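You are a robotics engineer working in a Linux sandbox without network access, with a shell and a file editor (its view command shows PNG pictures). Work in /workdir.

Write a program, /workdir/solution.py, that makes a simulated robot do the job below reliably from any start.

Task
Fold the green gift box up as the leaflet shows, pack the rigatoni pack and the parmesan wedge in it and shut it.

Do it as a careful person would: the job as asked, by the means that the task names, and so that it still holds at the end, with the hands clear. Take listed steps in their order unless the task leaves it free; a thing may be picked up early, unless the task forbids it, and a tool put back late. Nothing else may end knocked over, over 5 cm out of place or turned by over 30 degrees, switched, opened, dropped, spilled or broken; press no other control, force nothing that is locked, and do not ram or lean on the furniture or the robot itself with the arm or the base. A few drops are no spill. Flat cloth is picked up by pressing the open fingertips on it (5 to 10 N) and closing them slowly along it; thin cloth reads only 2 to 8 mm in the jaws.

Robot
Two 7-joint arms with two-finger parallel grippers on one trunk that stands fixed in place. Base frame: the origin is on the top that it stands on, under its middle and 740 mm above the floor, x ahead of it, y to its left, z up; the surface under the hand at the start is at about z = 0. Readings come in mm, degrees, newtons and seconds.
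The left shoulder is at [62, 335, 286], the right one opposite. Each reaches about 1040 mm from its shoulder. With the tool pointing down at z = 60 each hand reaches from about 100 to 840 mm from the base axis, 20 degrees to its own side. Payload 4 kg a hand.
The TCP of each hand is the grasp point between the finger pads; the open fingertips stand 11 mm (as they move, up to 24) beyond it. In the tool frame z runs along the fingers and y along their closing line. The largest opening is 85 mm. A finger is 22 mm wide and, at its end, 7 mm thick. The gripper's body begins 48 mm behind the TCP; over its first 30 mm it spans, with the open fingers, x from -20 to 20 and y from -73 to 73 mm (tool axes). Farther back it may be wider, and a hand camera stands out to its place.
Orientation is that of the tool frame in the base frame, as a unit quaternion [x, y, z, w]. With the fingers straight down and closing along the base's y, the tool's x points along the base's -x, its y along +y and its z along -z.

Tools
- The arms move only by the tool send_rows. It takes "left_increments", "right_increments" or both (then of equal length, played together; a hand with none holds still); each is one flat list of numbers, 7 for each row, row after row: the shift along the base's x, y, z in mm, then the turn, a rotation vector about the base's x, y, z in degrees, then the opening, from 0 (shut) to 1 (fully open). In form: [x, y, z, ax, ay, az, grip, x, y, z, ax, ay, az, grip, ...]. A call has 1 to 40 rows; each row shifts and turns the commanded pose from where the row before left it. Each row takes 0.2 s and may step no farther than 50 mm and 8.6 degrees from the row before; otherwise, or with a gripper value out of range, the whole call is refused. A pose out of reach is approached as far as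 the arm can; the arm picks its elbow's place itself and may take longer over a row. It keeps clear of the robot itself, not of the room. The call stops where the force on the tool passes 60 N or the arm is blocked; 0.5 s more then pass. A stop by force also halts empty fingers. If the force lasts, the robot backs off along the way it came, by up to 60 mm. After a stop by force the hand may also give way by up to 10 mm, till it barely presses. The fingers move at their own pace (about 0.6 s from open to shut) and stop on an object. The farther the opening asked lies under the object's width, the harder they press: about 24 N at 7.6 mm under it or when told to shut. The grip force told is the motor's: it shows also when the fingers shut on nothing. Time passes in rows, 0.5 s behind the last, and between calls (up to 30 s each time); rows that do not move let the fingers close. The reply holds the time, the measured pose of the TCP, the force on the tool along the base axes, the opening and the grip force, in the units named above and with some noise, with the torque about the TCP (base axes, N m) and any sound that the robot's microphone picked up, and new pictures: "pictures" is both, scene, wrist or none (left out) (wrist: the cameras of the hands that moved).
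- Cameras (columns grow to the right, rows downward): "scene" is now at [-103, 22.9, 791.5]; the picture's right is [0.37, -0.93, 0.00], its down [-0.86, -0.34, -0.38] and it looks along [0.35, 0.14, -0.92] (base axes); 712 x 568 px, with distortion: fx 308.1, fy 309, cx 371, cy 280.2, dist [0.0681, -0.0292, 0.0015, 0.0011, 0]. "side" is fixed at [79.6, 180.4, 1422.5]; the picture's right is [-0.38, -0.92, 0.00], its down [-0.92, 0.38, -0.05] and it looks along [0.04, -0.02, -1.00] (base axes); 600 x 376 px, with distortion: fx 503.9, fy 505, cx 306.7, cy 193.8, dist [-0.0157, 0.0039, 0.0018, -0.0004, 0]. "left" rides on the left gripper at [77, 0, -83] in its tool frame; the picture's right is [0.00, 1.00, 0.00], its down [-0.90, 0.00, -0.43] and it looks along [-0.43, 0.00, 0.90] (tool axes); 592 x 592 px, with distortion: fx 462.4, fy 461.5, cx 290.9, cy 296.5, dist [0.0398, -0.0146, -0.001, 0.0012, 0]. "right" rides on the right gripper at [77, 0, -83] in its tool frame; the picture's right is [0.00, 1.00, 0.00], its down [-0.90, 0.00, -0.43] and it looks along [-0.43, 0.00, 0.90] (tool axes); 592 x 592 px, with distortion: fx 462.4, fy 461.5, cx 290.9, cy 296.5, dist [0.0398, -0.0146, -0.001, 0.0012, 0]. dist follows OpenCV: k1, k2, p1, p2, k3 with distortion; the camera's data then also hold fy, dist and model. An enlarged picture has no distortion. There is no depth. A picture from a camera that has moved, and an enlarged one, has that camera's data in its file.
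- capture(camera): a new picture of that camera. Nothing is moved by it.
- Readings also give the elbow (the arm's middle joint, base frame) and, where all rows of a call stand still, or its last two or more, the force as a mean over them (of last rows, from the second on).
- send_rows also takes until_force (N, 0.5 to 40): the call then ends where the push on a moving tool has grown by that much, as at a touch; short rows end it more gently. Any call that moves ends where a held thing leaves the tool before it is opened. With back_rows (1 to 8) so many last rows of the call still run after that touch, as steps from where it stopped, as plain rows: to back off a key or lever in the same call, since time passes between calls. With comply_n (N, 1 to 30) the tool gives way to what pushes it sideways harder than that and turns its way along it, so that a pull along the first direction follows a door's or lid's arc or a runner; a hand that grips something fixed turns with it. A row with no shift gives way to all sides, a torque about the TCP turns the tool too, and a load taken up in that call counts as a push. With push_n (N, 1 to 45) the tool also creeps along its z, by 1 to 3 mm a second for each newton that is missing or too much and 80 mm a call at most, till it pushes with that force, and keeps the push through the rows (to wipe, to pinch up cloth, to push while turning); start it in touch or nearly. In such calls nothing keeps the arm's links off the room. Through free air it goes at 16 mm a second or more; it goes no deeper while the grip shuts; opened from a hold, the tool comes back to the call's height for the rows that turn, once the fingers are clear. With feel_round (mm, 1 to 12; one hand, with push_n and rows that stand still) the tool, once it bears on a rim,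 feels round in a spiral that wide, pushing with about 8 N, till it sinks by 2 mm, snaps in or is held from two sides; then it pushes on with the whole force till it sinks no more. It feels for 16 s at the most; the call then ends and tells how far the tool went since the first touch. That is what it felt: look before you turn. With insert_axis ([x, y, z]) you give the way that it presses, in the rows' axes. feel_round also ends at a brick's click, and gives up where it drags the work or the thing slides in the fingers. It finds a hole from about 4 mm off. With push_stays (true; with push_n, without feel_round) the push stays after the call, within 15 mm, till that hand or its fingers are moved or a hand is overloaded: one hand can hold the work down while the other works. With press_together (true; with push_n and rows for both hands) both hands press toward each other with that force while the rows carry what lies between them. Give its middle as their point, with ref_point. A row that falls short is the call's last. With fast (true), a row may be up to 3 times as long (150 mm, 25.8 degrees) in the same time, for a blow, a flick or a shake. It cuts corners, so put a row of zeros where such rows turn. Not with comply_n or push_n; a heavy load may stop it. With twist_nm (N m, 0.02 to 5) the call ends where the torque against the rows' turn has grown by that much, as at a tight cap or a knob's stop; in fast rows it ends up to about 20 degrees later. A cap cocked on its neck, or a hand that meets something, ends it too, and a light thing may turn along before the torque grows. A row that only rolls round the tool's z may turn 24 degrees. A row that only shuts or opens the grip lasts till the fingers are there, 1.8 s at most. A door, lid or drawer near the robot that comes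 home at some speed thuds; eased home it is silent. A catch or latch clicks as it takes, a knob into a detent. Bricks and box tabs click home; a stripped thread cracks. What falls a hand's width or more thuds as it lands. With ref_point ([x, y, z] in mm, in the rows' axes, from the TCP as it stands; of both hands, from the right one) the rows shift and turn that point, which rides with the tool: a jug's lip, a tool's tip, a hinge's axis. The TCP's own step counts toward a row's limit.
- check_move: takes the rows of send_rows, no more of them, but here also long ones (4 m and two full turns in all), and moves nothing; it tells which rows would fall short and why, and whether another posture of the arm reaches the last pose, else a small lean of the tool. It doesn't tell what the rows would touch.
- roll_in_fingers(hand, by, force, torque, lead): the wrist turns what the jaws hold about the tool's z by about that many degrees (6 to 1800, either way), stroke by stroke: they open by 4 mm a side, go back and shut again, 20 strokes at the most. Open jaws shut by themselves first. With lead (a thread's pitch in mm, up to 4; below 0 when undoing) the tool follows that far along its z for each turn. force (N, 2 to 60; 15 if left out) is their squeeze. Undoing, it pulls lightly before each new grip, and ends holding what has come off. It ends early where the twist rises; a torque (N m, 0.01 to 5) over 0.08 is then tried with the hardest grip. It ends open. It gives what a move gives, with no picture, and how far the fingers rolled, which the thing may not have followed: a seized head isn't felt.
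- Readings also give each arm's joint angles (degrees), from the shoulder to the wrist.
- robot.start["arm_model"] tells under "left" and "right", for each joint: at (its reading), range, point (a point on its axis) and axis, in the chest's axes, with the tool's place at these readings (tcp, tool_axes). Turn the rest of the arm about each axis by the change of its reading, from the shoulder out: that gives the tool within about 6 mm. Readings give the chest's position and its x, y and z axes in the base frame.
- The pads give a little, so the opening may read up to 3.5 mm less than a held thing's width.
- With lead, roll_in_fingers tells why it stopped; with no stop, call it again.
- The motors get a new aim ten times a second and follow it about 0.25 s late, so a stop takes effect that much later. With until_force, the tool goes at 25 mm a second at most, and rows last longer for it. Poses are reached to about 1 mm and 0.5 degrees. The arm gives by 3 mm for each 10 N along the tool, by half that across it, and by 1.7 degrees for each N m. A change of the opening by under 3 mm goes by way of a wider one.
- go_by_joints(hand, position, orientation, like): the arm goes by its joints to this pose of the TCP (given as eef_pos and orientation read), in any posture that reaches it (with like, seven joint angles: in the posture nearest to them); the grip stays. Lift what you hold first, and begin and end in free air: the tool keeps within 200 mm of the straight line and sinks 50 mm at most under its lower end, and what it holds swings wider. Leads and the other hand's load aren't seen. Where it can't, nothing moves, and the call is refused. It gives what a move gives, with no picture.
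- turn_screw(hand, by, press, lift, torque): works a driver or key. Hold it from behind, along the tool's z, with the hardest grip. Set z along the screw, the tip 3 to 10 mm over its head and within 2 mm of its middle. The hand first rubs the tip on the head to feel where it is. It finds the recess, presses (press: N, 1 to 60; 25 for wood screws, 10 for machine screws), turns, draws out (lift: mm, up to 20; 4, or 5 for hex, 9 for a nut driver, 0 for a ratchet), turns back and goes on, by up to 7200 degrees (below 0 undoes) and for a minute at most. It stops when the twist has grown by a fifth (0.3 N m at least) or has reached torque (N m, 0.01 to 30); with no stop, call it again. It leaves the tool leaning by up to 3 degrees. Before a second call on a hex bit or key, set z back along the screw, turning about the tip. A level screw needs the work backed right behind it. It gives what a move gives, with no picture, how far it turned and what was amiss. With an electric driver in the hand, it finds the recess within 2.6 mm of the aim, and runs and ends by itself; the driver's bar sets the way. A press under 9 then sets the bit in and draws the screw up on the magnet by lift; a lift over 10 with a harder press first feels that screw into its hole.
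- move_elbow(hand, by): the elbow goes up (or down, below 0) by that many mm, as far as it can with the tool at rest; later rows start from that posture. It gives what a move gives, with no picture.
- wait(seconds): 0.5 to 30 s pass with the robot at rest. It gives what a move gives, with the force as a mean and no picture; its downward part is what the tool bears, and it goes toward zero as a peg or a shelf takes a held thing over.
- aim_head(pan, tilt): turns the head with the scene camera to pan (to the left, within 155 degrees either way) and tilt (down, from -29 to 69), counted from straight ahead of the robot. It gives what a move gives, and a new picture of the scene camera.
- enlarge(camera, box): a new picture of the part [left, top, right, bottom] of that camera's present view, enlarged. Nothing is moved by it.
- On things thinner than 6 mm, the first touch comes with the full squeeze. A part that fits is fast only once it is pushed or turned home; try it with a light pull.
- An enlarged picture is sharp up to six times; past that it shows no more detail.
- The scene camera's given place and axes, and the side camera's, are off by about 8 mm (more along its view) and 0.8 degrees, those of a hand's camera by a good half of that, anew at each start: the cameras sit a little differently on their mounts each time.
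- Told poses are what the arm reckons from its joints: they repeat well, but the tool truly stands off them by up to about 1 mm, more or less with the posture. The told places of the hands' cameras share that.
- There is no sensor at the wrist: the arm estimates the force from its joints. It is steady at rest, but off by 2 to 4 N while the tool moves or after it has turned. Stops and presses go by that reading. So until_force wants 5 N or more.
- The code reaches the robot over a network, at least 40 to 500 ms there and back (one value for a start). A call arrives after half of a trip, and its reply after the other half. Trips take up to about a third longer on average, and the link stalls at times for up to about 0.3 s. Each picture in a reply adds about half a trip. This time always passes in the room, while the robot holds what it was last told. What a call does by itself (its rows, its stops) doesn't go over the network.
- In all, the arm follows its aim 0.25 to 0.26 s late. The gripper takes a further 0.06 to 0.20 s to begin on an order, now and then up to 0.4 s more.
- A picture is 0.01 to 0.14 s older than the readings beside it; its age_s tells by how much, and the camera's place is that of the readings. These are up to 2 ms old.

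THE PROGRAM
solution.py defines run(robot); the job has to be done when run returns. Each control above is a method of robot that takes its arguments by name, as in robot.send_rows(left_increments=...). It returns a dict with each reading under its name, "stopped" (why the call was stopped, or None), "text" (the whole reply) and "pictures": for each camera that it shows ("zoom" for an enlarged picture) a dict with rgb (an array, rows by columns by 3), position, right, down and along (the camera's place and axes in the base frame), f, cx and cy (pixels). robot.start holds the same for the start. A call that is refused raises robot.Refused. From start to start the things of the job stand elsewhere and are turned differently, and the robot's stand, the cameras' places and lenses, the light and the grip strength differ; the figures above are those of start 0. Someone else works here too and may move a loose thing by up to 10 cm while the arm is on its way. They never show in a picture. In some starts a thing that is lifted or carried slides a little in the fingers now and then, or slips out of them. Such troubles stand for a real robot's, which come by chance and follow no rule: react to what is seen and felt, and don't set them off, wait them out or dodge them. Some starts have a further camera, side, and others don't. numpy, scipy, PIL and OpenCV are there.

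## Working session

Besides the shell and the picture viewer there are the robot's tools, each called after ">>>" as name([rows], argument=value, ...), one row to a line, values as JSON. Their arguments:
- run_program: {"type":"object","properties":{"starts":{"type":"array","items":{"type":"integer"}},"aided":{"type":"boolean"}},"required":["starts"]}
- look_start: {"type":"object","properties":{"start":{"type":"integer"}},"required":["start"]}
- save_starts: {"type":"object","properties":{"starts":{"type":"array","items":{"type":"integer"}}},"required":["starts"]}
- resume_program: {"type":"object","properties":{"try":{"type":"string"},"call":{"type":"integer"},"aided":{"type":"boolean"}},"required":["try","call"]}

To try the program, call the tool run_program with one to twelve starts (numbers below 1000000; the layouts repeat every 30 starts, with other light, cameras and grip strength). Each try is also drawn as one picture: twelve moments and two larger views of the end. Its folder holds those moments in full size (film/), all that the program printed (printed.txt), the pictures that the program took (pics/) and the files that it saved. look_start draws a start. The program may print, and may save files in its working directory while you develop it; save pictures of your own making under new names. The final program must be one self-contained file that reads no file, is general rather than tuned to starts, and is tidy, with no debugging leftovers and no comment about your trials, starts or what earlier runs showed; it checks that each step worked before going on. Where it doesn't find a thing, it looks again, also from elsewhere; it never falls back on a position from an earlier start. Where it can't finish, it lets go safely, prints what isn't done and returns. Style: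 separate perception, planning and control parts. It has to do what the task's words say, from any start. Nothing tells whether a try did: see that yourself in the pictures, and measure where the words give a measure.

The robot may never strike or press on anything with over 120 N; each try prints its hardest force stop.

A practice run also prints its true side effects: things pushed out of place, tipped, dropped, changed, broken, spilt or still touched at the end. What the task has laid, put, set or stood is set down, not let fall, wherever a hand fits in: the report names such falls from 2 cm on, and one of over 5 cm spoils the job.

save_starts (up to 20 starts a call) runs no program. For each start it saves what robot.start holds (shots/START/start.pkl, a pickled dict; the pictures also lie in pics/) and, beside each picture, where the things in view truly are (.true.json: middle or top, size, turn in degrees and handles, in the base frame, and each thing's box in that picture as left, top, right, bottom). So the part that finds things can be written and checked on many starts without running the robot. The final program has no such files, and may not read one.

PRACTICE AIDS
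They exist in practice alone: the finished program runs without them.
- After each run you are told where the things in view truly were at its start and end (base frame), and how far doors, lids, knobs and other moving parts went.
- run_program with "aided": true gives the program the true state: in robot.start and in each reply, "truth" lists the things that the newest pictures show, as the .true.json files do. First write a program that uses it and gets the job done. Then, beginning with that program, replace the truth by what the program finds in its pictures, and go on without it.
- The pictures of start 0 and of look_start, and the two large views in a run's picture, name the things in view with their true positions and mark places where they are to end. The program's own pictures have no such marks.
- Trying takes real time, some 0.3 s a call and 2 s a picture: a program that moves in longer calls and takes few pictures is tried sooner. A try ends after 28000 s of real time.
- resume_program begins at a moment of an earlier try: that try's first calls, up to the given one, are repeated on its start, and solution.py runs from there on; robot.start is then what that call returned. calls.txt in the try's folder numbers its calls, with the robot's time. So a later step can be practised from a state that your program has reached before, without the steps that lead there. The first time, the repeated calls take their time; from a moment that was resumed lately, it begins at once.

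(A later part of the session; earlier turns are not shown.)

```bash
cd /workdir; sed -n '/== 3/,$p' runs/051_start8/log.txt | cut -c1-215 | sed 's/, .stops so far[^]]*//; s/\[.stops so far[^]]*\]//'
```

```text
== 3 slide the blank to the middle call 48
  LOOK 1 call 51 true 37.4 162.6 -11.6 err 7.8 11.3 -0.0 share 0.75
dragged [  -1.1 -100. ] t=114 |l e=[2.5 2.8 6. ] F=[ 0  8 16] w=52.4 q=[ 65  40   2 113  -5  36 -12] | 46.6,39.0,-18.2,t0 
  LOOK 2 call 61 true 46.9 38.9 -18.5 err 7.1 9.9 -0.2 share 0.93
elbow t=138 |l e=[-1.8  0.2 -0.2] F=[ 0  0 -1] w=84.8 q=[ 52  -3  22 126   1  57  40] | 46.9,38.9,-18.5,t0  ['left hand out of reach, approached as far as the arm can: row 1']
  CALIB err -1.1 -0.5 -0.0 [-0.6  0.6  0.1  1.3 -1.6 -1.8] [ 0.   0.4 -0.  -1.1 -0.1 -6.5] [-0.4  0.2 -0.1  0.9  1.7 -5.5]
  FOOT 370 true 370 y 205 yaw 2
== 4 fold the back wall call 78
hold t=171 |l e=[ 0.7  0.  14.6] F=[-1  4 40] w=0.0 q=[ 21  42 -36 139 -42  -7 -76] | 46.8,38.8,-18.5,t0 
  LOOK 3 call 84 true 46.8 38.8 -18.5 err -1.0 -0.5 -0.1 share 0.84
tuck table 0.6 felt 57.4 held True t=178 |r e=[ 5.  -1.7  0.6] F=[ 9 -7  1] w=85.2 | 46.8,38.8,-18.5,t0 T31
let go t=182 |r e=[ 0.1  0.2 -0.6] F=[ 1 -2 -1] w=85.2 | 46.8,38.8,-18.5,t0 T14
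again t=186 |r e=[0.8 0.4 0.3] F=[ 4 -2  0] w=15.1 | 46.8,38.8,-18.5,t0 T92
tuck up t=189 |r e=[-0.6  0.2  0.2] F=[ 0 -2  0] w=15.1 | 46.8,38.8,-18.5,t0 T54
pinched t=195 |l e=[ 0.7 -0.2 14.6] F=[-1  4 40] w=0.0 |r e=[ 0.2 -0.3 -0. ] F=[ 2 -1  1] w=2.9 | 46.8,38.8,-18.5,t0 T90
  LOOK 4 call 99 true 115.1 -83.0 -0.3 err -0.7 -1.0 -0.2 share 0.79
up t=208 |r e=[-0.9 -0.6  2.9] F=[ 2 -2  4] w=3.1 | 110.9,-83.1,-1.2,t0 B72 L12 T7
open t=210 |r e=[-0.3 -0.2  0.5] F=[ 1 -1  1] w=56.4 | 110.9,-83.1,-1.3,t0 B74 L7 T10
down t=212 |r e=[-0.   0.3  1.8] F=[2 0 7] w=56.9 | 110.9,-83.1,-1.3,t0 L9 T18
deep t=214 |r e=[-0.9  0.3 -0.2] F=[0 1 1] w=4.3 | 110.9,-83.1,-1.2,t0 B73 L10 T10
(105, -20, 10) t=216 |r e=[0.8 0.6 1.1] F=[4 0 0] w=5.2 | 109.7,-82.9,-1.6,t0 B91 L-0 T-10 lO-2
(136, -40, -5) t=218 |r e=[-1.7  1.6  7.9] F=[-5 -1 21] w=5.5 | 109.8,-82.9,-1.6,t0 B112 L-5 T-12 lO-0
(150, -48, -10) t=219 |r e=[-1.9  1.8  6.3] F=[-2 -1 16] w=4.0 | 109.9,-83.0,-1.4,t0 B138 L-32 T-5 lEb-2 rEb-2
(158, -52, -13) t=220 |r e=[-4.1  2.2  9.2] F=[-8 -2 24] w=4.8 | 109.8,-83.0,-1.5,t0 B141 L-30 T-9 lEb-8 rEb-8
held t=236 |r e=[-2.2  2.3  5.8] F=[-4  0 14] w=4.3 | 109.9,-83.0,-1.4,t0 B147 L-38 T-6 lEb-25 rEb-25
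carried t=245 |r e=[ 0.1  0.5 -0.3] F=[-1  0  0] w=2.9 | 286.7,-55.0,0.0,t1 B90 L-14 T1 lEb-11 rEb-11
  LOOK 5 call 116 true 287.1 -54.9 -0.1 err 0.5 -1.6 -0.1 share 0.93 B 86/84 L -20/-16 T 6/6
== 5 fold the front wall call 116
elbow t=252 |l e=[ 0.2 -0.   0.4] F=[-1  0 -1] w=0.0 q=[  58   -4   28  124    2   60 -121] | 287.1,-54.9,-0.1,t0 B84 L-16 T6 ['left hand out of reach, approached as far as the arm can: row 1']
hold t=274 |l e=[ 0.4  0.  14.7] F=[-2  4 34] w=0.0 q=[ 19  44 -32 131 -25 -12 154] | 287.2,-55.0,-0.2,t0 
front table 0.5 felt 62.5 held True t=279 |r e=[-4.4 -1.3 -0.1] F=[-10  -4   0] w=85.2 | 289.8,-55.5,0.3,t0 F30
let go t=282 |r e=[ 0.6 -0.4  0.3] F=[ 2 -1  1] w=85.2 | 289.8,-55.8,0.4,t0 F13
again t=286 |r e=[-0.6  1.1  1. ] F=[-3  0 -1] w=15.1 | 289.9,-56.2,0.4,t0 F88
130 t=288 |r e=[ 0.1 -0.1  0.9] F=[-3 -2  2] w=14.4 | 290.1,-56.5,0.6,t0 F126
140 t=289 |r e=[-0.   0.   1.8] F=[-4 -1  5] w=14.4 | 290.1,-56.5,0.6,t0 F136 lEf-2 rEf-2
148 t=290 |r e=[-1.2  0.   3.8] F=[-5 -2 12] w=14.8 | 290.1,-56.5,0.6,t0 F141 lEf-10 rEf-10
156 t=291 |r e=[-1.6 -0.8  6. ] F=[-7 -4 17] w=15.6 | 290.2,-56.5,0.6,t0 F146 lEf-24 rEf-24
held t=306 |r e=[0.3 0.1 3.5] F=[-1 -3 10] w=14.8 | 290.3,-56.4,0.5,t0 F150 lEf-42 rEf-42
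  LOOK 6 call 139 true 290.1 -53.9 0.4 err -0.7 -1.6 0.1 share 0.89 B 84/83 L -20/-16
  RIM front 90.0 0.82
== 6 fold the left ears call 139
  RIM left front ear 130.0 0.04
  RIM left back ear 38.0 0.0
  LOOK 7 call 147 true 270.0 -53.9 0.0 err -0.0 -1.4 -0.1 share 0.86 L -22/-16
  RIM front 90.0 0.84
elbow t=335 |r e=[0.3 0.4 0.7] F=[ 1 -3  0] w=14.8 q=[ -1  -2 -28 122  -1  60 154] | 270.0,-53.9,0.0,t0 rEf-22 ['right hand out of reach, approached as far as the arm can: row 1']
hold t=340 |r e=[-0.4 -0.  11.8] F=[-1 -3 34] w=85.6 q=[ 41  34   0 138   2   8 136] | 270.0,-54.0,0.0,t0 F90 B82 lEf-22
  LOOK 8 call 154 true 270.0 -54.0 0.0 err -0.1 -1.3 -0.1 share 0.72
ear 152 t=348 |l e=[-0.4 -1.6 -0.4] F=[3 0 1] w=0.0 | 270.0,-54.0,0.0,t0 lEf150
ear free t=360 |l e=[-0.3 -0.9 -0. ] F=[ 4 -1  0] w=0.0 | 270.0,-54.0,0.0,t0 F83 lEf88
TROUBLE stopped in row 12 (right hand): the force on the tool passed its limit at 60 N (the readings are from after the stop); the commanded pose is now the measured one t=367 |l e=[0. 0. 0.] F=[ 2 -3  3] w=0.0 q=[ 
elbow t=377 |l e=[ 0.8  0.6 -0.3] F=[4 0 1] w=13.9 q=[-63   9 -97 121  10  61 126] | 266.9,-73.4,0.8,t0 B84 L-20 ['left hand out of reach, approached as far as the arm can: row 1'
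  LOOK 9 call 171 true 266.8 -73.5 0.8 err -0.3 -1.3 -0.2 share 0.82
  RIM left front ear 86.0 0.87
  RIM left back ear 24.0 0.3
  LOOK 10 call 179 true 269.9 -54.0 0.3 err 0.8 -1.0 -0.4 share 0.87 L -25/-20
  RIM front 90.0 0.86
hold t=432 |r e=[-0.1  0.4 11.8] F=[-1 -5 32] w=85.6 q=[ 40  34  -3 138  12   8 126] | 270.1,-53.9,0.2,t0 F90 B82 lEb26 
  LOOK 11 call 185 true 270.1 -53.9 0.2 err 0.7 -1.2 -0.2 share 0.74
ear 152 t=441 |l e=[-0.1  0.   0.7] F=[2 1 1] w=0.0 | 270.3,-53.7,0.2,t0 lEb148 
ear free t=454 |l e=[ 0.1 -0.5  0.1] F=[ 2 -2  0] w=0.0 | 270.7,-53.7,0.2,t0 B77 lEb87 
  LOOK 12 call 193 true 270.8 -54.0 0.1 err -0.3 -1.1 -0.2 share 0.89 B 78/77 L -23/-20
  RIM front 90.0 0.84
  RIM left front ear 86.0 0.82
  RIM left back ear 86.0 0.55
== 7 fold the right ears call 193
  RIM right front ear 96.0 0.05
  RIM right back ear 28.0 0.01
elbow t=459 |l e=[ 0.5 -1.   0.3] F=[ 2 -1  0] w=0.0 q=[-35  -3 -60 121  -3  60 142] | 270.8,-54.0,0.1,t0  ['left hand out of reach, approached as far as the arm can: row 1']
  LOOK 13 call 202 true 271.0 55.9 0.0 err -0.3 -0.4 -0.2 share 0.93 L -23/-20
  RIM front 90.0 0.87
elbow t=476 |l e=[ 0.9 -0.4 -0. ] F=[ 0  0 -1] w=25.9 q=[  7  -2 -20 122  -1  60  63] | 271.0,55.9,0.0,t0  ['left hand out of reach, approached as far as the arm can: row 1']
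hold t=484 |l e=[ 0.2 -0.8 11.7] F=[ 0  1 35] w=85.6 q=[ 39  34  -3 138  12   8 127] | 270.9,56.0,-0.0,t0  
  LOOK 14 call 208 true 270.9 56.0 -0.0 err -0.0 -0.4 -0.2 share 0.79
ear 152 t=492 |r e=[1.4 0.4 0.1] F=[ 1 -3  2] w=0.0 | 270.9,56.0,-0.1,t0 rEf146 
ear free t=504 |r e=[0.1 0.1 0.6] F=[ 1 -4  0] w=0.0 | 270.9,56.0,-0.1,t0 F83 rEf86 
ear 152 t=512 |r e=[ 0.4 -0.   0.1] F=[ 1 -4  2] w=0.0 | 270.9,56.0,-0.1,t0 B83 rEb149 
ear free t=524 |r e=[ 1.  -0.2 -0.2] F=[0 0 0] w=0.0 | 271.0,56.0,0.0,t0 B77 rEb88 
  LOOK 15 call 221 true 270.8 55.9 -0.1 err 0.4 -0.7 -0.1 share 0.95 B 78/77 L -22/-19
  RIM front 82.0 0.92
  RIM right front ear 86.0 0.45
  RIM right back ear 86.0 0.61
== 8 stand the walls upright call 221
elbow t=530 |r e=[0.5 0.4 0.7] F=[ 1 -3  0] w=0.0 q=[144   8 127 124 172 -61 -28] | 270.8,55.9,-0.1,t0  ['right hand out of reach, approached as far as the arm can: row 1']
hold t=545 |l e=[ 0.8 -1.  12. ] F=[ 2  0 32] w=85.6 q=[ 39  34  -3 137  12   8 127] | 270.9,56.0,-0.0,t0  
  LOOK 16 call 227 true 270.9 56.0 -0.0 err 0.3 -0.5 -0.2 share 0.81
pulled t=550 |r e=[-4.6  0.4  4.3] F=[-7 -3 11] w=3.1 | 271.0,56.0,0.0,t0 F93 rEf90 
pulled t=555 |r e=[1.9 0.6 0.8] F=[ 6 -2  0] w=3.1 | 271.0,56.0,0.0,t0 F90 B92 rEf86 rEb90 
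  LOOK 17 call 236 true 270.9 55.9 -0.0 err 0.3 -0.8 -0.2 share 0.95 B 85/84 L -21/-19
  RIM front 90.0 0.86
== 9 roll the right wall call 236
  LOOK 18 call 244 true 295.2 60.4 0.1 err 0.0 -0.8 -0.2 share 0.96 L -25/-19
  RIM front 90.0 0.83
hold t=593 |l e=[ 1.1 -0.8 13.4] F=[-2 -1 34] w=11.2 q=[  26   34  -13  136   -4    5 -123] | 294.9,60.3,-0.0,t0 B83 rEb88 
  LOOK 19 call 250 true 294.9 60.3 -0.0 err 0.3 -0.5 -0.1 share 0.82
inner table 0.3 felt 63.7 held True t=601 |r e=[-0.6 -4.   0.4] F=[ 2 -9  3] w=9.6 | 295.0,60.5,-0.1,t0 rS15 rI17 
I free t=605 |r e=[-0.2  0.6  0.7] F=[0 0 0] w=9.6 q=[ 35  20   4 135  -6  24  63] | 294.8,60.6,-0.2,t0 rS-0 rI26 
over t=614 |r e=[0.2 0.1 0.9] F=[ 2 -1  2] w=47.5 | 295.0,60.6,-0.1,t0 rEf89 rEb89 rO89 rS12 rI71 
astride t=622 |r e=[-1.8  1.4 -0.2] F=[-3 -1  0] w=12.0 q=[ 50  48 -39 132  94  62  12] | 295.8,60.5,0.3,t0 rS54 rI122 
hooked t=626 |l e=[ 0.5 -0.5  0. ] F=[ 2 -2  0] w=85.2 q=[  19   11  -16  116   -4   44 -121] | 299.0,60.0,-1.0,t0 L-11 T17 rS57 
press 7 t=628 |r e=[-0.1 -0.7  6.3] F=[-1 -6 19] w=10.0 | 298.8,59.1,-1.0,t1 B84 L-14 rS81 rI99 ['heard: click, click']
  LOOK 20 call 268 true 298.1 59.9 0.0 err 1.2 -1.5 0.1 share 0.78 L -19/-16
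== 10 roll the left wall call 268
elbow t=638 |r e=[ 0.   0.7 -0.3] F=[ 2 -2  1] w=30.0 q=[ -69    7 -101  122    8   60  142] | 298.1,59.9,0.0,t0 L-16 ['right hand out of reach, approached as far as the arm can: row 1'
  LOOK 21 call 277 true 295.0 -58.0 0.0 err 1.1 -2.8 0.4 share 0.67 L -19/-16
  RIM front 90.0 0.78
hold t=678 |r e=[ 0.4  0.2 13.4] F=[-4 -2 37] w=11.2 q=[  26   34  -13  136   -4    6 -123] | 295.2,-58.4,0.4,t0  
  LOOK 22 call 283 true 295.2 -58.4 0.4 err 0.6 -1.6 -0.3 share 0.76
inner table 0.3 felt 65.3 held True t=685 |l e=[-0.2  3.1  0.7] F=[1 7 0] w=10.3 | 295.3,-58.4,0.3,t0 lS16 lI18 
I free t=689 |l e=[-0.2 -1.   0.7] F=[ 0 -3  0] w=10.3 q=[ 24  21 -10 135   6  24  51] | 295.8,-58.4,0.2,t0 lS4 lI26 
over t=698 |l e=[-0.  -0.4  0.1] F=[4 0 3] w=46.0 | 295.7,-58.3,0.4,t0 lEf90 lEb90 lO90 lS18 lI66 
astride t=706 |l e=[-3.6 -0.2 -0.2] F=[-4  2  2] w=12.8 q=[ 51  48 -38 131  93  61  13] | 298.3,-58.2,-1.0,t0 lS52 lI123 
hooked t=710 |r e=[-0.1 -0.1  0.1] F=[ 2 -1  1] w=85.2 q=[  19    9  -18  118   -4   44 -123] | 304.0,-59.1,0.7,t0 L-7 T19 lS56 lI121 
press 7 t=712 |l e=[0.5 0.5 7.4] F=[ 1  5 22] w=10.8 | 303.2,-58.5,0.3,t0 lS69 lI109 
press 3 t=712 |l e=[ 0.3  0.3 11. ] F=[ 0  6 31] w=10.8 | 303.1,-58.6,0.1,t0  
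press -1 t=715 |l e=[ 0.7 -0.5 12.9] F=[ 3  6 37] w=10.3 | 302.0,-59.1,-1.3,t0 L-10 lS89 lI92 ['heard: click, click']
  LOOK 23 call 303 true 298.1 -60.4 -2.1 err 0.6 -0.9 0.1 share 0.68 L -17/-15
== 11 pack the rigatoni pack call 303
elbow t=725 |l e=[-0.6  0.3 -0.9] F=[ 3 -1  0] w=30.4 q=[ -73    6 -104  122    6   60  144] | 298.1,-60.4,-2.1,t0 L-15 T17 ['left hand out of reach, approached as far as the arm can: row 1'
  LOOK 24 call 312 true 285.0 1.0 0.0 err 0.0 -0.9 0.4 share 0.68 L -17/-15
  RIM front 90.0 0.87
  FOOD rigatoni pack ('left', 'scene', 'right') [252.8 363.8 -35. ] (array([-0.8, -0.3]), 1)
  FOOD rigatoni pack ['left'] [253.  363.1 -35.2] (array([-1.3,  0.1]), 1)
  FOOD rigatoni pack ['left'] [251.6 364.  -35.2] (array([0.3, 0.2]), 1)
grip rigatoni pack t=762 |l e=[ 1.4 -1.6  4.1] F=[ 0  0 -2] w=54.0 q=[  8  32   6 141  15  20  18] | 285.0,1.0,0.0,t0  
carried t=766 |l e=[ 0.3 -2.2  3.5] F=[1 2 1] w=54.0 q=[ 40  33  -7 129  27  33  19] | 285.0,1.0,0.0,t0  
  LOOK 25 call 327 true 285.0 1.0 0.0 err -0.0 -1.3 0.4 share 0.67
in t=773 |l e=[ 0.3 -1.1  4.2] F=[0 0 1] w=54.0 q=[ 53  42 -12 100  18  54  14] | 285.0,1.0,0.0,t0  
  LOOK 26 call 334 true 287.4 -0.0 1.0 err 0.2 -0.8 0.2 share 0.68 L -18/-16
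== 12 pack the parmesan wedge call 334
  FOOD parmesan wedge ('right', 'scene', 'left') [ 249.7 -349.1  180.6] (array([-10.7,   1.2]), 0)
  FOOD parmesan wedge ['right'] [ 250.  -348.7  180.6] (array([-11. ,   0.9]), 0)
  FOOD parmesan wedge ['right'] [ 248.7 -348.8  180.8] (array([-9.7,  0.9]), 0)
grip parmesan wedge t=795 |r e=[ 0.5 -0.1  1. ] F=[0 2 0] w=36.4 q=[ -1  33   4 139  -2  23   7] | 287.4,-0.0,1.0,t0  
carried t=801 |r e=[0.1 0.2 0.7] F=[ 1 -2 -2] w=36.4 q=[ 38  33  -9 129  29  33  19] | 287.1,-0.1,1.2,t0  
  LOOK 27 call 347 true 287.1 -0.1 1.2 err 0.3 -0.8 -0.6 share 0.68
in t=807 |r e=[ 0.1 -0.   0.4] F=[ 0  0 -1] w=36.4 q=[ 52  42 -14 100  20  55  14] | 287.2,-0.0,1.0,t0  
  LOOK 28 call 354 true 287.4 -0.0 1.0 err 0.1 -1.0 0.2 share 0.70 L -18/-16
== 13 fold the right wing call 354
upright t=832 |l e=[2.5 0.2 5.3] F=[ 2  2 11] w=3.1 q=[  30   18  -16  107    1   51 -137] | 281.8,0.4,0.9,t0 B91 L-6 T6 
  LOOK 29 call 361 true 281.8 0.4 0.9 err -0.9 -1.0 -0.2 share 0.67
80 t=836 |l e=[1.4 0.2 5.5] F=[ 0  2 11] w=3.1 |r e=[-0.4 -1.5  0.2] F=[ 2 -4  1] w=0.0 | 281.8,0.4,0.7,t0 rW79 
162 t=838 |l e=[2.7 0.3 5.2] F=[ 1  2 10] w=3.1 |r e=[-0.4  0.   0.3] F=[-2 -2  0] w=0.0 | 281.8,0.4,0.7,t0 rW158 
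wing free t=852 |l e=[2.4 0.2 5.1] F=[ 1  2 10] w=3.1 |r e=[ 0.5 -0.7  0.7] F=[ 0 -1  0] w=0.0 | 281.6,0.3,0.9,t0 rW94 
  LOOK 30 call 369 true 281.6 0.4 1.0 err -0.6 -1.4 -0.0 share 0.83 L -11/-7
  RIM right wing 94.0 0.8
== 14 fold the left wing call 369
upright t=893 |r e=[2.5 0.  5.6] F=[ 3 -2 11] w=3.1 q=[  32   18  -13  108   -1   51 -133] | 277.9,-1.1,1.3,t0  
  LOOK 31 call 376 true 277.9 -1.1 1.3 err -0.6 -1.1 -0.1 share 0.67
80 t=898 |l e=[ 0.4 -0.2  0.2] F=[4 1 2] w=0.0 |r e=[1.4 0.6 5.5] F=[ 1 -1 10] w=3.1 | 276.9,-0.9,1.9,t0 lW82 
162 t=900 |l e=[0.6 1.2 0.5] F=[1 1 0] w=0.0 |r e=[2.4 0.6 5.4] F=[ 2 -1 10] w=3.1 | 276.9,-0.9,1.9,t0 lW161 
wing free t=915 |l e=[-0.2  0.   0. ] F=[3 0 1] w=0.0 |r e=[1.4 0.4 5.4] F=[ 1  0 10] w=3.1 | 276.4,-0.9,1.7,t0 lW96 
  LOOK 32 call 384 true 276.6 -1.0 1.6 err -0.2 -1.4 -0.2 share 0.86 L -10/-6
  RIM left wing 96.0 0.94
== 15 crease the tuck flap call 384
  LOOK 33 call 392 true 285.4 1.0 0.3 err -0.4 -1.1 -0.3 share 0.92 L -11/-6
  RIM front 90.0 0.89
wall top t=956 |l e=[ 0.6 -0.1 12.7] F=[-2  3 27] w=78.5 q=[ 17  25 -20 138 -31  10 -95] | 285.0,1.0,0.0,t0 L-13 
  LOOK 34 call 398 true 285.0 1.0 0.0 err 0.0 -1.3 0.1 share 0.95
upright t=964 |r e=[ 2.  -0.1  5. ] F=[ 2 -1 10] w=2.9 q=[ 36  17  -8 108  -2  51  48] | 285.0,1.0,0.0,t0 L-4 T3 
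crease (-22, -25) t=965 |l e=[ 0.8 -0.3 13. ] F=[-2  4 30] w=76.3 |r e=[-0.5 -0.1 -0.1] F=[-2  2 -1] w=3.1 | 285.0,1.0,-0.0,t0 L-26 T50 rS80 
crease (-46, -55) t=968 |l e=[ 0.7 -0.3 13. ] F=[-2  4 29] w=76.3 |r e=[1.9 0.4 3.5] F=[2 2 7] w=4.0 | 285.6,1.0,0.3,t0 B84 L-40 T102 
creased t=976 |r e=[0.2 0.4 0.5] F=[0 2 1] w=64.3 q=[105   4  28 130  53  43 -26] | 285.2,0.9,-0.3,t0 L-14 T51 
  LOOK 35 call 410 true 285.4 0.6 -0.3 err -0.1 -1.3 -0.1 share 0.81
  RIM lid -32.0 tuck 66.0 0.78
== 16 shut the lid call 410
elbow t=984 |r e=[ 0.1  0.  -0. ] F=[0 0 0] w=64.3 q=[ 93  -8  59 125   8  59  52] | 285.4,0.6,-0.3,t0  ['right hand out of reach, approached as far as the arm can: row 1']
wall top t=991 |l e=[-0.1 -0.1 12.8] F=[-1  2 27] w=77.5 q=[ 19  25 -17 137 -34  11 -91] | 285.2,0.9,-0.3,t0  
  LOOK 36 call 416 true 285.2 0.9 -0.3 err -0.1 -1.9 0.0 share 0.86
hook (10, 6) t=995 |l e=[-0.3 -0.3 12.8] F=[-2  4 28] w=76.3 |r e=[ 0.4 -0.6  0.3] F=[ 3  0 -2] w=85.2 | 285.0,0.4,-0.6,t0 B87 L14 T44 
hook (25, 14) t=996 |l e=[-2.  -0.6 12.8] F=[-7  5 27] w=76.8 |r e=[ 3.5 -1.3  3.4] F=[ 7 -2  5] w=85.6 | 284.1,0.0,-1.2,t0 B91 L18 T9 
hook (40, 22) t=998 |l e=[-0.9  0.5 12.2] F=[-4  6 26] w=76.8 |r e=[ 1.1 -0.1  3.2] F=[ 3 -2  4] w=85.6 | 283.7,-0.3,-1.6,t0 L34 T-13 
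corner (43, 52, 18, 42, 8) t=999 |r e=[1.1 0.1 3.7] F=[2 0 6] w=60.8 | 283.7,-0.3,-1.5,t0 L38 T-24 
corner (45, 72, 22, 40) t=1002 |r e=[-0.3 -0.2  1.9] F=[ 0 -1  4] w=53.2 | 283.8,-0.6,-1.5,t0 L40 T-9 
corner (48, 92, 30, 38) t=1004 |r e=[-2.3 -0.4  2.3] F=[-5  1  8] w=50.9 | 284.0,-1.0,-1.0,t0 L55 rI100 
corner (52, 110, 40, 36) t=1007 |r e=[-0.4 -0.8 -0.5] F=[-4  1  6] w=46.8 | 285.0,-1.0,-1.0,t0 L71 T-51 
corner (60, 110, 42, 34) t=1008 |r e=[ 0.3 -0.4 -0.3] F=[-2  0  4] w=46.8 | 285.0,-1.0,-1.0,t0 L78 T-56 
corner (69, 108, 44, 31) t=1010 |r e=[-0.1 -0.7 -1. ] F=[-4 -1  5] w=47.5 | 285.0,-1.0,-1.0,t0 L85 T-59 
press 70 t=1012 |r e=[ 2.3 -0.9  0.1] F=[0 0 6] w=50.9 | 285.0,-1.0,-1.0,t0 L76 T-71 
press 70 t=1013 |r e=[ 0.6 -0.6 -0.1] F=[-1  0  3] w=45.1 | 285.0,-1.0,-1.0,t0 T-89 
press 82 t=1015 |r e=[-2.9 -0.7  5.3] F=[-10  -2  17] w=40.4 | 285.0,-1.0,-1.0,t0 L85 T-94 
press 88 t=1016 |r e=[-2.3 -3.2 -2.3] F=[-5 -4  4] w=26.8 | 293.0,-3.0,3.0,t0 L97 T-90 
press 90 t=1017 |r e=[-2.  -3.2 -0.7] F=[-6 -2  5] w=27.1 | 293.0,-3.0,3.0,t0 L99 T-93 
press 90 t=1018 |r e=[-1.8 -3.  -1.1] F=[-5 -3  5] w=26.8 | 293.0,-3.0,3.0,t0 L102 T-95 
off t=1036 |r e=[-1.1 -1.  -0.5] F=[-4 -2  3] w=26.4 | 293.0,-3.0,3.0,t0 L87 T-81 
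  LOOK 37 call 441 true 293.4 -2.6 3.6 err -0.7 -0.7 -0.4 share 0.53
DONE
```

```bash
cd /workdir; grep TROUBLE runs/051_start8/log.txt | cut -c160-700; sed -n '155,166p' runs/051_start8/calls.txt | cut -c1-200; sed -n '/== 3/,$p' runs/051_start21/log.txt | grep -v "^elbow\|RIM\|FOOD" | sed 's/, .stops so far[^]]*//; s/\[.stops so far[^]]*\]//; s/stopped in row \([0-9]*\) (\([a-z]*\) hand)[^;]*; the commanded pose is now the measured one/STOP \1 \2/' | cut -c1-200 | awk '/== 5/{skip=1} /== 8/{skip=0} /== 11/{skip=1} /== 15/{skip=0} !skip'
```

```text
asured one t=367 |l e=[0. 0. 0.] F=[ 2 -3  3] w=0.0 q=[ -1  39 -36 142  14 -11 127] |r e=[0. 0. 0.] F=[ 2 -3  1] w=85.2 q=[ 41  34   0 139   2   7 136] | 264.9,-71.1,1.5,t0 F86 B85 lEb27 ['stops so far: 1, the hardest at 60 N', 'stopped in row 12 (right hand): the force on the tool passed its limit at 60 N (the readings are from after the stop); the commanded pose is now the measured one']
155 343.5 s send_rows
156 347.9 s send_rows
157 356.5 s wait
158 358.9 s send_rows
159 360.2 s send_rows
160 364.2 s send_rows
161 367.2 s send_rows
162 370.8 s send_rows
163 374.1 s send_rows
164 375.6 s send_rows
165 376.4 s send_rows
166 377.2 s move_elbow
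== 3 slide the blank to the middle call 35
  LOOK 1 call 37 true 151.6 155.8 30.7 err -15.1 0.7 -0.3 share 0.89
dragged [-21.8 -97.6] t=84 |l e=[-1.3  5.2  6. ] F=[ 1 10 15] w=53.2 q=[ 54  34   8 130 -18  22 -14] | 112.0,32.7,27.1,t0 
  LOOK 2 call 45 true 111.4 31.8 26.9 err -15.4 0.7 -0.2 share 0.92
dragged [-12.5 -81.9] t=103 |l e=[3.4 3.9 6.3] F=[-1 10 15] w=52.4 q=[ 72  38  12 120 -15  25  -2] | 97.6,-77.7,24.0,t0 
  LOOK 3 call 56 true 97.2 -78.2 24.0 err -15.5 1.2 -0.2 share 0.93
dragged [-2.  32.7] t=122 |r e=[ 0.8 -1.4  6.3] F=[ 0 -7 13] w=51.7 q=[ 54  41 -17 113  24  30 -27] | 102.9,-36.3,26.3,t0 
  LOOK 4 call 65 true 103.1 -36.1 26.2 err -15.8 0.7 -0.2 share 0.93
  CALIB err -0.4 0.2 -0.3 [-0.  -0.2 -0.1 10.8 -0.1  5.6] [ 0.1  0.4  0.1  3.3 -2.2 -6.1] [0.4 0.6 0.2 4.8 3.2 1.1]
  FOOT 428 true 430 y 166 yaw -1
== 4 fold the back wall call 81
hold t=176 |r e=[ 0.8 -0.4 14. ] F=[-3 -6 34] w=0.0 q=[ 25  40 -23 126 -29  10 -78] | 102.8,-36.1,26.3,t0 
  LOOK 5 call 87 true 102.8 -36.1 26.3 err -0.1 0.2 -0.4 share 0.83
tuck table 0.7 felt 55.9 held True t=184 |l e=[5.1 2.6 1. ] F=[9 4 1] w=85.1 | 102.9,-36.1,26.3,t0 T31
let go t=187 |l e=[ 0.   0.3 -0.4] F=[-1  0  1] w=85.1 | 102.9,-36.1,26.3,t0 T14
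again t=191 |l e=[ 1.7 -0.7  0.7] F=[ 3 -1  1] w=14.8 | 102.9,-36.1,26.3,t0 T90
tuck up t=194 |l e=[-0.7  0.5  0.2] F=[-2  0 -1] w=15.2 | 102.9,-36.1,26.3,t0 T53
pinched t=201 |l e=[-0.8  0.7 -0.1] F=[-2  1  2] w=2.9 |r e=[ 1.  0. 14.] F=[-4 -7 35] w=0.0 | 102.9,-36.1,26.3,t0 T90
  LOOK 6 call 102 true 173.9 84.0 0.4 err 1.1 0.5 -0.3 share 0.83
up t=213 |l e=[0.4 0.8 2. ] F=[1 1 4] w=3.2 | 170.8,84.7,0.9,t0 B71 L12 T7
open t=215 |l e=[ 0.2  0.5 -0.4] F=[ 0  2 -1] w=56.4 | 170.6,84.7,1.0,t0 B74 L8 T11
down t=217 |l e=[ 0.9 -0.   1.7] F=[1 2 5] w=56.8 | 170.6,84.7,1.0,t0 B72 L10 T18
deep t=219 |l e=[-0.5  0.1 -1.2] F=[-4  1 -1] w=4.4 | 170.9,85.1,0.8,t0 T9
(105, -20, 10) t=221 |l e=[ 1.3 -0.1  0.3] F=[ 2  2 -2] w=5.1 | 168.7,84.3,1.6,t0 B90 L-0 T-9
(136, -40, -5) t=223 |l e=[-0.  -1.4  8.1] F=[-4  2 21] w=5.1 | 168.8,84.2,1.6,t0 B112 L-6
(150, -48, -10) t=224 |l e=[-0.9 -2.1  6.1] F=[-2  0 16] w=3.6 | 168.9,84.4,1.5,t0 B138 L-35 T-3 lEb-3 rEb-3
(158, -52, -13) t=225 |l e=[-2.6 -2.3  9.4] F=[-8  0 26] w=4.4 | 168.8,84.2,1.5,t0 B142 L-33 T-7 lEb-9 rEb-9
held t=240 |l e=[-1.7 -2.2  5.2] F=[-5 -2 15] w=4.0 | 169.0,84.2,1.5,t0 B148 L-41 T-4 lEb-28 rEb-28
carried t=249 |l e=[ 1.   0.2 -0.8] F=[-2  0 -1] w=2.9 | 303.8,56.6,0.5,t1 B92 L-16 T1 lEb-13 rEb-13
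  LOOK 7 call 119 true 303.9 56.9 -0.0 err 1.1 -0.8 -0.2 share 0.96 B 85/85 L -20/-19 T 6/8
== 8 stand the walls upright call 187
hold t=446 |r e=[-0.3  0.  11.5] F=[-5 -2 32] w=85.7 q=[ 36  35  -3 134   9  11 132] | 295.0,-55.0,0.2,t0 
  LOOK 14 call 193 true 295.0 -55.0 0.2 err 0.8 -1.2 -0.1 share 0.79
pulled t=451 |l e=[-4.5 -0.   3.9] F=[-10   4   9] w=3.2 | 295.0,-55.0,0.3,t0 F93 lEf90
pulled t=457 |l e=[ 2.3 -0.3  2.9] F=[3 2 5] w=3.2 | 295.7,-55.0,0.2,t0 F90 B92 lEf85
  LOOK 15 call 202 true 295.9 -54.9 0.0 err 0.2 -1.3 -0.1 share 0.93 B 87/85 L -21/-19
== 9 roll the left wall call 202
hold t=485 |r e=[ 0.2  0.9 13.3] F=[-3 -2 35] w=10.8 q=[  26   34  -14  135   -4    6 -123] | 295.8,-55.0,0.1,t0 B85
  LOOK 16 call 208 true 295.8 -55.0 0.1 err 0.5 -1.2 -0.2 share 0.81
inner table 0.6 felt 65.0 held True t=492 |l e=[-0.1  3.8  0.2] F=[ 1 10  0] w=10.1 | 295.2,-55.0,0.2,t0 lS15 lI17
I free t=496 |l e=[-0.4 -0.   0.5] F=[-1  0 -2] w=10.1 q=[ 34  20   4 135  -6  24  65] | 295.9,-54.9,0.0,t0 lS0 lI27
over t=505 |l e=[-0.4  0.3  1. ] F=[0 1 1] w=50.7 | 295.7,-54.9,0.2,t0 lEf90 lO90 lS12 lI69
astride t=516 |l e=[-3.2 -0.7 -0.8] F=[-7 -2 -1] w=12.3 q=[ 51  48 -37 132  94  60  12] | 297.3,-55.4,-0.3,t0 lS53 lI123
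hooked t=520 |r e=[0.1 0.2 0. ] F=[1 0 0] w=85.1 q=[  21   10  -16  117   -4   44 -123] | 302.0,-54.6,0.6,t0 L-12 T18 lS55
press 7 t=521 |l e=[0.4 1.4 7.4] F=[-2  2 21] w=10.8 | 301.9,-54.0,0.6,t1 B87 L-14 lS69 lI110
press 3 t=524 |l e=[0.9 0.3 9.6] F=[-1  4 27] w=10.4 | 301.1,-54.9,-0.4,t0 L-16 lS85 lI95 ['heard: click, click']
  LOOK 17 call 228 true 299.9 -55.7 -2.6 err 0.7 0.2 -0.0 share 0.79 L -15/-17
== 10 roll the right wall call 228
  LOOK 18 call 237 true 300.0 61.0 0.0 err 2.1 0.0 -0.4 share 0.76 L -15/-18
hold t=573 |l e=[ 0.6  0.3 13.5] F=[-4  4 36] w=10.1 q=[  26   34  -12  135   -8    6 -118] | 300.3,60.5,-0.4,t0 
  LOOK 19 call 244 true 300.3 60.4 -0.4 err 1.5 0.1 0.3 share 0.74
inner table 0.2 felt 65.0 held True t=580 |r e=[-0.5 -3.  -0.1] F=[ 2 -6  1] w=9.1 | 300.8,60.4,-0.3,t0 rS18 rI16
I free t=584 |r e=[-0.2 -0.7 -0.2] F=[2 2 0] w=9.1 q=[ 24  21 -10 134   6  25  52] | 300.8,60.4,-0.3,t0 rS21 rI8
over t=593 |r e=[0.6 0.4 0.5] F=[0 1 1] w=46.7 | 301.0,60.2,0.0,t0 rEf89 rEb89 rO89 rS58 rI18
astride t=601 |r e=[-10.9   3.4   8. ] F=[-18   0  20] w=20.7 q=[ 49  47 -41 132  93  62  14] | 304.7,59.4,0.4,t0 rS90 rI74
hooked t=605 |l e=[-0.2 -0.3 -0.5] F=[0 1 0] w=85.1 q=[  25    8  -10  119   -7   44 -120] | 312.0,59.3,0.6,t0 L-8 T20 rS88 rI77
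press 7 t=607 |r e=[-1.1  3.9 16.1] F=[-5 -1 35] w=22.0 | 312.0,59.4,0.6,t0 rS86 rI80
press 3 t=607 |r e=[-0.6  4.3 16.7] F=[-3 -1 35] w=22.4 | 312.0,59.2,0.6,t0 rS82 rI84
press -1 t=608 |r e=[-0.7  3.4 16.3] F=[-4 -1 36] w=19.9 | 312.2,60.0,0.3,t0 B89 rS76 rI93
press -4 t=609 |r e=[-0.8  3.6 18.7] F=[-7 -2 43] w=19.9 | 312.2,60.0,0.3,t0 
press 20 t=611 |r e=[-0.8  0.3  0. ] F=[ 0  1 -1] w=14.8 | 311.9,59.5,0.8,t1 rS71 rI104
press 3 t=613 |r e=[-0.3  1.1 11.7] F=[-2 -3 28] w=14.4 | 312.0,60.4,0.6,t0 
press -4 t=614 |r e=[-0.2  1.2 18.3] F=[-3 -5 42] w=14.1 | 312.0,60.4,0.6,t0 
press 20 t=616 |r e=[-0.8  0.2 -0.2] F=[ 2  1 -3] w=14.1 | 312.0,59.4,0.6,t1 L-10 rI105
press 3 t=618 |r e=[-0.1  0.9 11.5] F=[ 0 -1 24] w=13.7 | 313.0,60.5,0.6,t0 
press -6 t=619 |r e=[ 0.1  1.  20.1] F=[-3 -5 48] w=13.7 | 313.0,60.5,0.6,t0 
TROUBLE the tabs did not click home t=623 |l e=[ 0.1  0.3 -1.1] F=[ 0  1 -2] w=85.1 q=[  23    7   -9  109   -7   56 -119] |r e=[-1.1  0.5  0.1] F=[0 2 0] w=30.0 q=[ 27  34 -52 122  65  52  56] | 310.
  LOOK 20 call 278 true 310.9 60.8 2.4 err 1.0 0.3 -0.6 share 0.87 rO 88/90 rS 80/70 rI 100/106
  LOOK 21 call 286 true 303.0 57.0 1.0 err 1.6 1.2 -0.1 share 0.72 L -13/-17
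hold t=677 |l e=[ 0.7  0.4 13.4] F=[-6  4 34] w=10.4 q=[  27   34  -11  134  -15    7 -112] | 303.1,57.5,1.5,t0 L-20 lS84 rEf87 rEb88 rS54 rI63
  LOOK 22 call 291 true 303.1 57.5 1.5 err 1.5 0.7 -0.3 share 0.53
over t=686 |r e=[-1.5  0.4  1.7] F=[-4 -1  2] w=50.7 | 303.7,57.3,1.6,t0 rEf89 rEb89 rS62 rI50
astride t=699 |r e=[-5.8 -1.5  6. ] F=[-2 -3  4] w=66.9 q=[ 45  51 -44 132  96  66  14] | 304.0,57.2,1.3,t0 rS72 rI81
hooked t=705 |l e=[-1.8  2.5 11. ] F=[ 0  0 -1] w=85.1 q=[  30    6   -5  118   -7   47 -122] | 313.9,59.2,-0.6,t1 rS78 rI101
press 7 t=706 |r e=[-0.1  0.4  5.8] F=[-1  0 15] w=11.2 | 314.1,59.1,-0.9,t0 rS85 rI96 ['heard: click, click']
  LOOK 23 call 304 true 314.1 59.6 -0.6 err 1.3 0.0 -0.6 share 0.63 L -17/-20
== 15 crease the tuck flap call 396
wall top t=970 |l e=[ 1.1  0.2 12.7] F=[-2  3 27] w=76.8 q=[ 20  25 -15 137 -38  12 -86] | 292.1,0.6,0.2,t0 L-14 T7
  LOOK 34 call 402 true 292.1 0.6 0.2 err 0.3 -0.9 -0.3 share 0.92
upright t=977 |r e=[ 2.8 -0.3  5.2] F=[ 3  0 11] w=3.2 q=[ 38  18  -5 106  -4  52  50] | 292.1,0.6,0.2,t0 L-4 T4
crease (-22, -25) t=978 |l e=[ 1.4  0.1 12.8] F=[-3  2 27] w=76.8 |r e=[ 0.1  0.3 -0.2] F=[-3  0  3] w=3.2 | 292.2,0.6,0.3,t0 L-27 T51
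crease (-46, -55) t=982 |l e=[ 1.4 -0.  12.6] F=[-2  1 27] w=76.4 |r e=[2.  0.3 3.5] F=[3 0 6] w=4.0 | 292.2,0.5,0.3,t0 B83 L-40 T102
creased t=990 |r e=[ 0.4 -0.2  0.3] F=[0 1 0] w=64.4 q=[145  41 108 131 -35  32  70] | 292.1,0.2,0.0,t0 L-14 T50
  LOOK 35 call 414 true 292.4 0.4 0.3 err 0.4 -1.2 -1.0 share 0.79
== 16 shut the lid call 414
wall top t=1007 |l e=[ 0.7 -0.3 13.3] F=[-1  0 27] w=78.5 q=[ 22  25 -13 136 -41  14 -83] | 292.1,0.2,0.0,t0 
  LOOK 36 call 420 true 292.1 0.2 0.0 err 1.6 -1.1 -0.5 share 0.75
hook (10, 6) t=1012 |l e=[ 0.7 -0.4 13. ] F=[-2  1 30] w=76.0 |r e=[ 0.5 -0.4  0.6] F=[ 3 -1  0] w=85.1 | 291.9,0.0,-0.0,t0 B87 L13 T45
hook (25, 14) t=1014 |l e=[-0.8  0.5 13. ] F=[-7  4 26] w=76.4 |r e=[ 5.  -0.5  3.6] F=[ 8 -2  6] w=85.7 | 292.0,0.0,0.0,t0 B91 L17 T14
hook (40, 22) t=1015 |l e=[ 1.  -0.  12.9] F=[-2  1 27] w=77.1 |r e=[0.5 0.1 1.2] F=[0 1 3] w=85.7 | 292.0,-0.2,-0.6,t0 L36 T25
corner (43, 52, 18, 42, 8) t=1017 |r e=[-1.7  0.5  8.4] F=[-6  1 12] w=69.9 | 292.0,-0.2,-0.6,t0 B88 L40 T33
corner (45, 72, 22, 40) t=1019 |r e=[-1.5  0.6  7.6] F=[-4 -2 12] w=66.9 | 291.9,-0.2,-0.7,t0 B83 L47 T55
corner (48, 92, 30, 38) t=1020 |r e=[-3.1  0.3 12.1] F=[-11  -2  20] w=66.3 | 292.0,0.0,0.0,t0 T68
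corner (52, 110, 40, 36) t=1021 |r e=[-2.4  0.5 13.8] F=[-8 -5 21] w=68.4 | 292.0,0.0,0.0,t0 T81
corner (60, 110, 42, 34) t=1023 |r e=[-3.8  0.5 13.9] F=[-9 -4 22] w=69.9 | 292.0,0.0,0.0,t0 L53
corner (69, 108, 44, 31) t=1024 |r e=[-5.3  0.3 14.1] F=[-12  -3  21] w=72.4 | 292.0,0.0,0.0,t0 L61 T78
press 70 t=1026 |r e=[-1.6  0.5 21.2] F=[-10  -2  27] w=88.0 | 293.0,0.0,0.0,t0 L55 T57
press 70 t=1027 |r e=[ 1.9  0.9 30.7] F=[-15  -8  50] w=88.3 | 293.0,0.0,0.0,t0 L47 T53
TROUBLE STOP 4 right t=1028 |l e=[0. 0. 0.] F=[1 1 6] w=70.9 q=[ 21  24 -13 137 -42  13 -82] |r e=[0. 0. 0.] F=[-4 -3 14] w=83.2 q=[ 32  25 -19 114  -1  46  40] | 293.0,0.0,0.0,t1 T56 lS81 lI98 
  LOOK 37 call 442 true 294.0 0.0 -1.9 err -0.0 -0.8 -0.4 share 0.82 L 21/48
wall top t=1066 |l e=[ 1.6 -0.2 13. ] F=[-2  3 31] w=76.0 q=[ 20  26 -14 135 -36  15 -85] | 293.9,-0.1,-2.1,t0 L34 T38 lEb91 
  LOOK 38 call 448 true 293.9 -0.1 -2.1 err -0.8 -1.6 -0.7 share 0.52
hook (10, 6) t=1070 |l e=[ 1.7 -0.3 12.9] F=[-2  2 28] w=76.8 |r e=[-0.7 -0.4  0.7] F=[0 2 0] w=85.1 | 293.7,-0.1,-2.2,t0  
hook (25, 14) t=1071 |l e=[ 1.7 -0.4 12.9] F=[-2  2 28] w=76.8 |r e=[-0.1 -0.5  0.5] F=[ 1 -1  0] w=85.1 | 293.7,-0.1,-2.2,t0  
hook (40, 22) t=1072 |l e=[ 1.7 -0.4 12.9] F=[-2  2 28] w=76.8 |r e=[ 0.6 -0.   0.6] F=[1 1 2] w=85.1 | 293.8,-0.2,-2.2,t0 L50 
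corner (43, 52, 18, 42, 8) t=1073 |r e=[ 0.1 -0.2  1. ] F=[-1  0  2] w=59.3 | 293.9,-0.2,-2.3,t0 L53 
corner (45, 72, 22, 40) t=1075 |r e=[ 0.4 -0.3  1.3] F=[0 1 1] w=56.0 | 294.0,0.0,-2.0,t0 L55 T57 
corner (48, 92, 30, 38) t=1076 |r e=[-0.2  0.1  1. ] F=[-1  0  2] w=51.7 | 294.0,0.0,-2.0,t0 T78 
corner (52, 110, 40, 36) t=1077 |r e=[-1.2  0.5  1.3] F=[-3  3  5] w=48.1 | 294.0,0.0,-2.0,t0 L62 T91 
corner (60, 110, 42, 34) t=1079 |r e=[-0.8  0.4  2.4] F=[-3  0  5] w=48.8 | 294.0,0.0,-2.0,t0 L68 
corner (69, 108, 44, 31) t=1081 |r e=[-0.4  0.6 11.1] F=[-1 -1 27] w=56.8 | 294.0,0.0,-2.0,t0  
press 70 t=1083 |r e=[ 0.6 -0.1  1.1] F=[1 0 2] w=50.7 | 294.0,0.0,-2.0,t0 L78 T46 
press 70 t=1084 |r e=[-0.1 -0.3  0.5] F=[-1  1  5] w=43.5 | 294.0,0.0,-2.0,t0 T44 
press 82 t=1085 |r e=[-0.9 -0.4  0.3] F=[0 0 4] w=29.6 | 294.0,-1.0,-2.0,t0 L89 T37 
press 88 t=1086 |r e=[-0.2  0.1  1.9] F=[ 0 -1  7] w=26.4 | 294.0,-1.0,-2.0,t0 L93 T12 
press 90 t=1087 |r e=[-0.4  0.2  3.2] F=[ 0 -2  9] w=26.4 | 294.0,-1.0,-2.0,t0 L96 T-4 
press 90 t=1088 |r e=[0.4 0.1 4. ] F=[ 0 -2 11] w=26.8 | 294.0,-1.0,-2.0,t0 L97 T-17 
off t=1105 |r e=[ 0.  -0.7  0.5] F=[1 0 1] w=26.0 | 295.0,-1.0,-2.0,t0 L87 T-4 
TROUBLE the box is not to be seen t=1110 |l e=[-0.6  0.3  0.4] F=[ 0 -1  0] w=69.9 q=[  28   -2    0  124    0   58 -116] |r e=[-0.4 -0.3 -0. ] F=[-1  2  1] w=26.0 q=[ -2  -2 -28 122  -2  60  61] | 29
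FAILED
```

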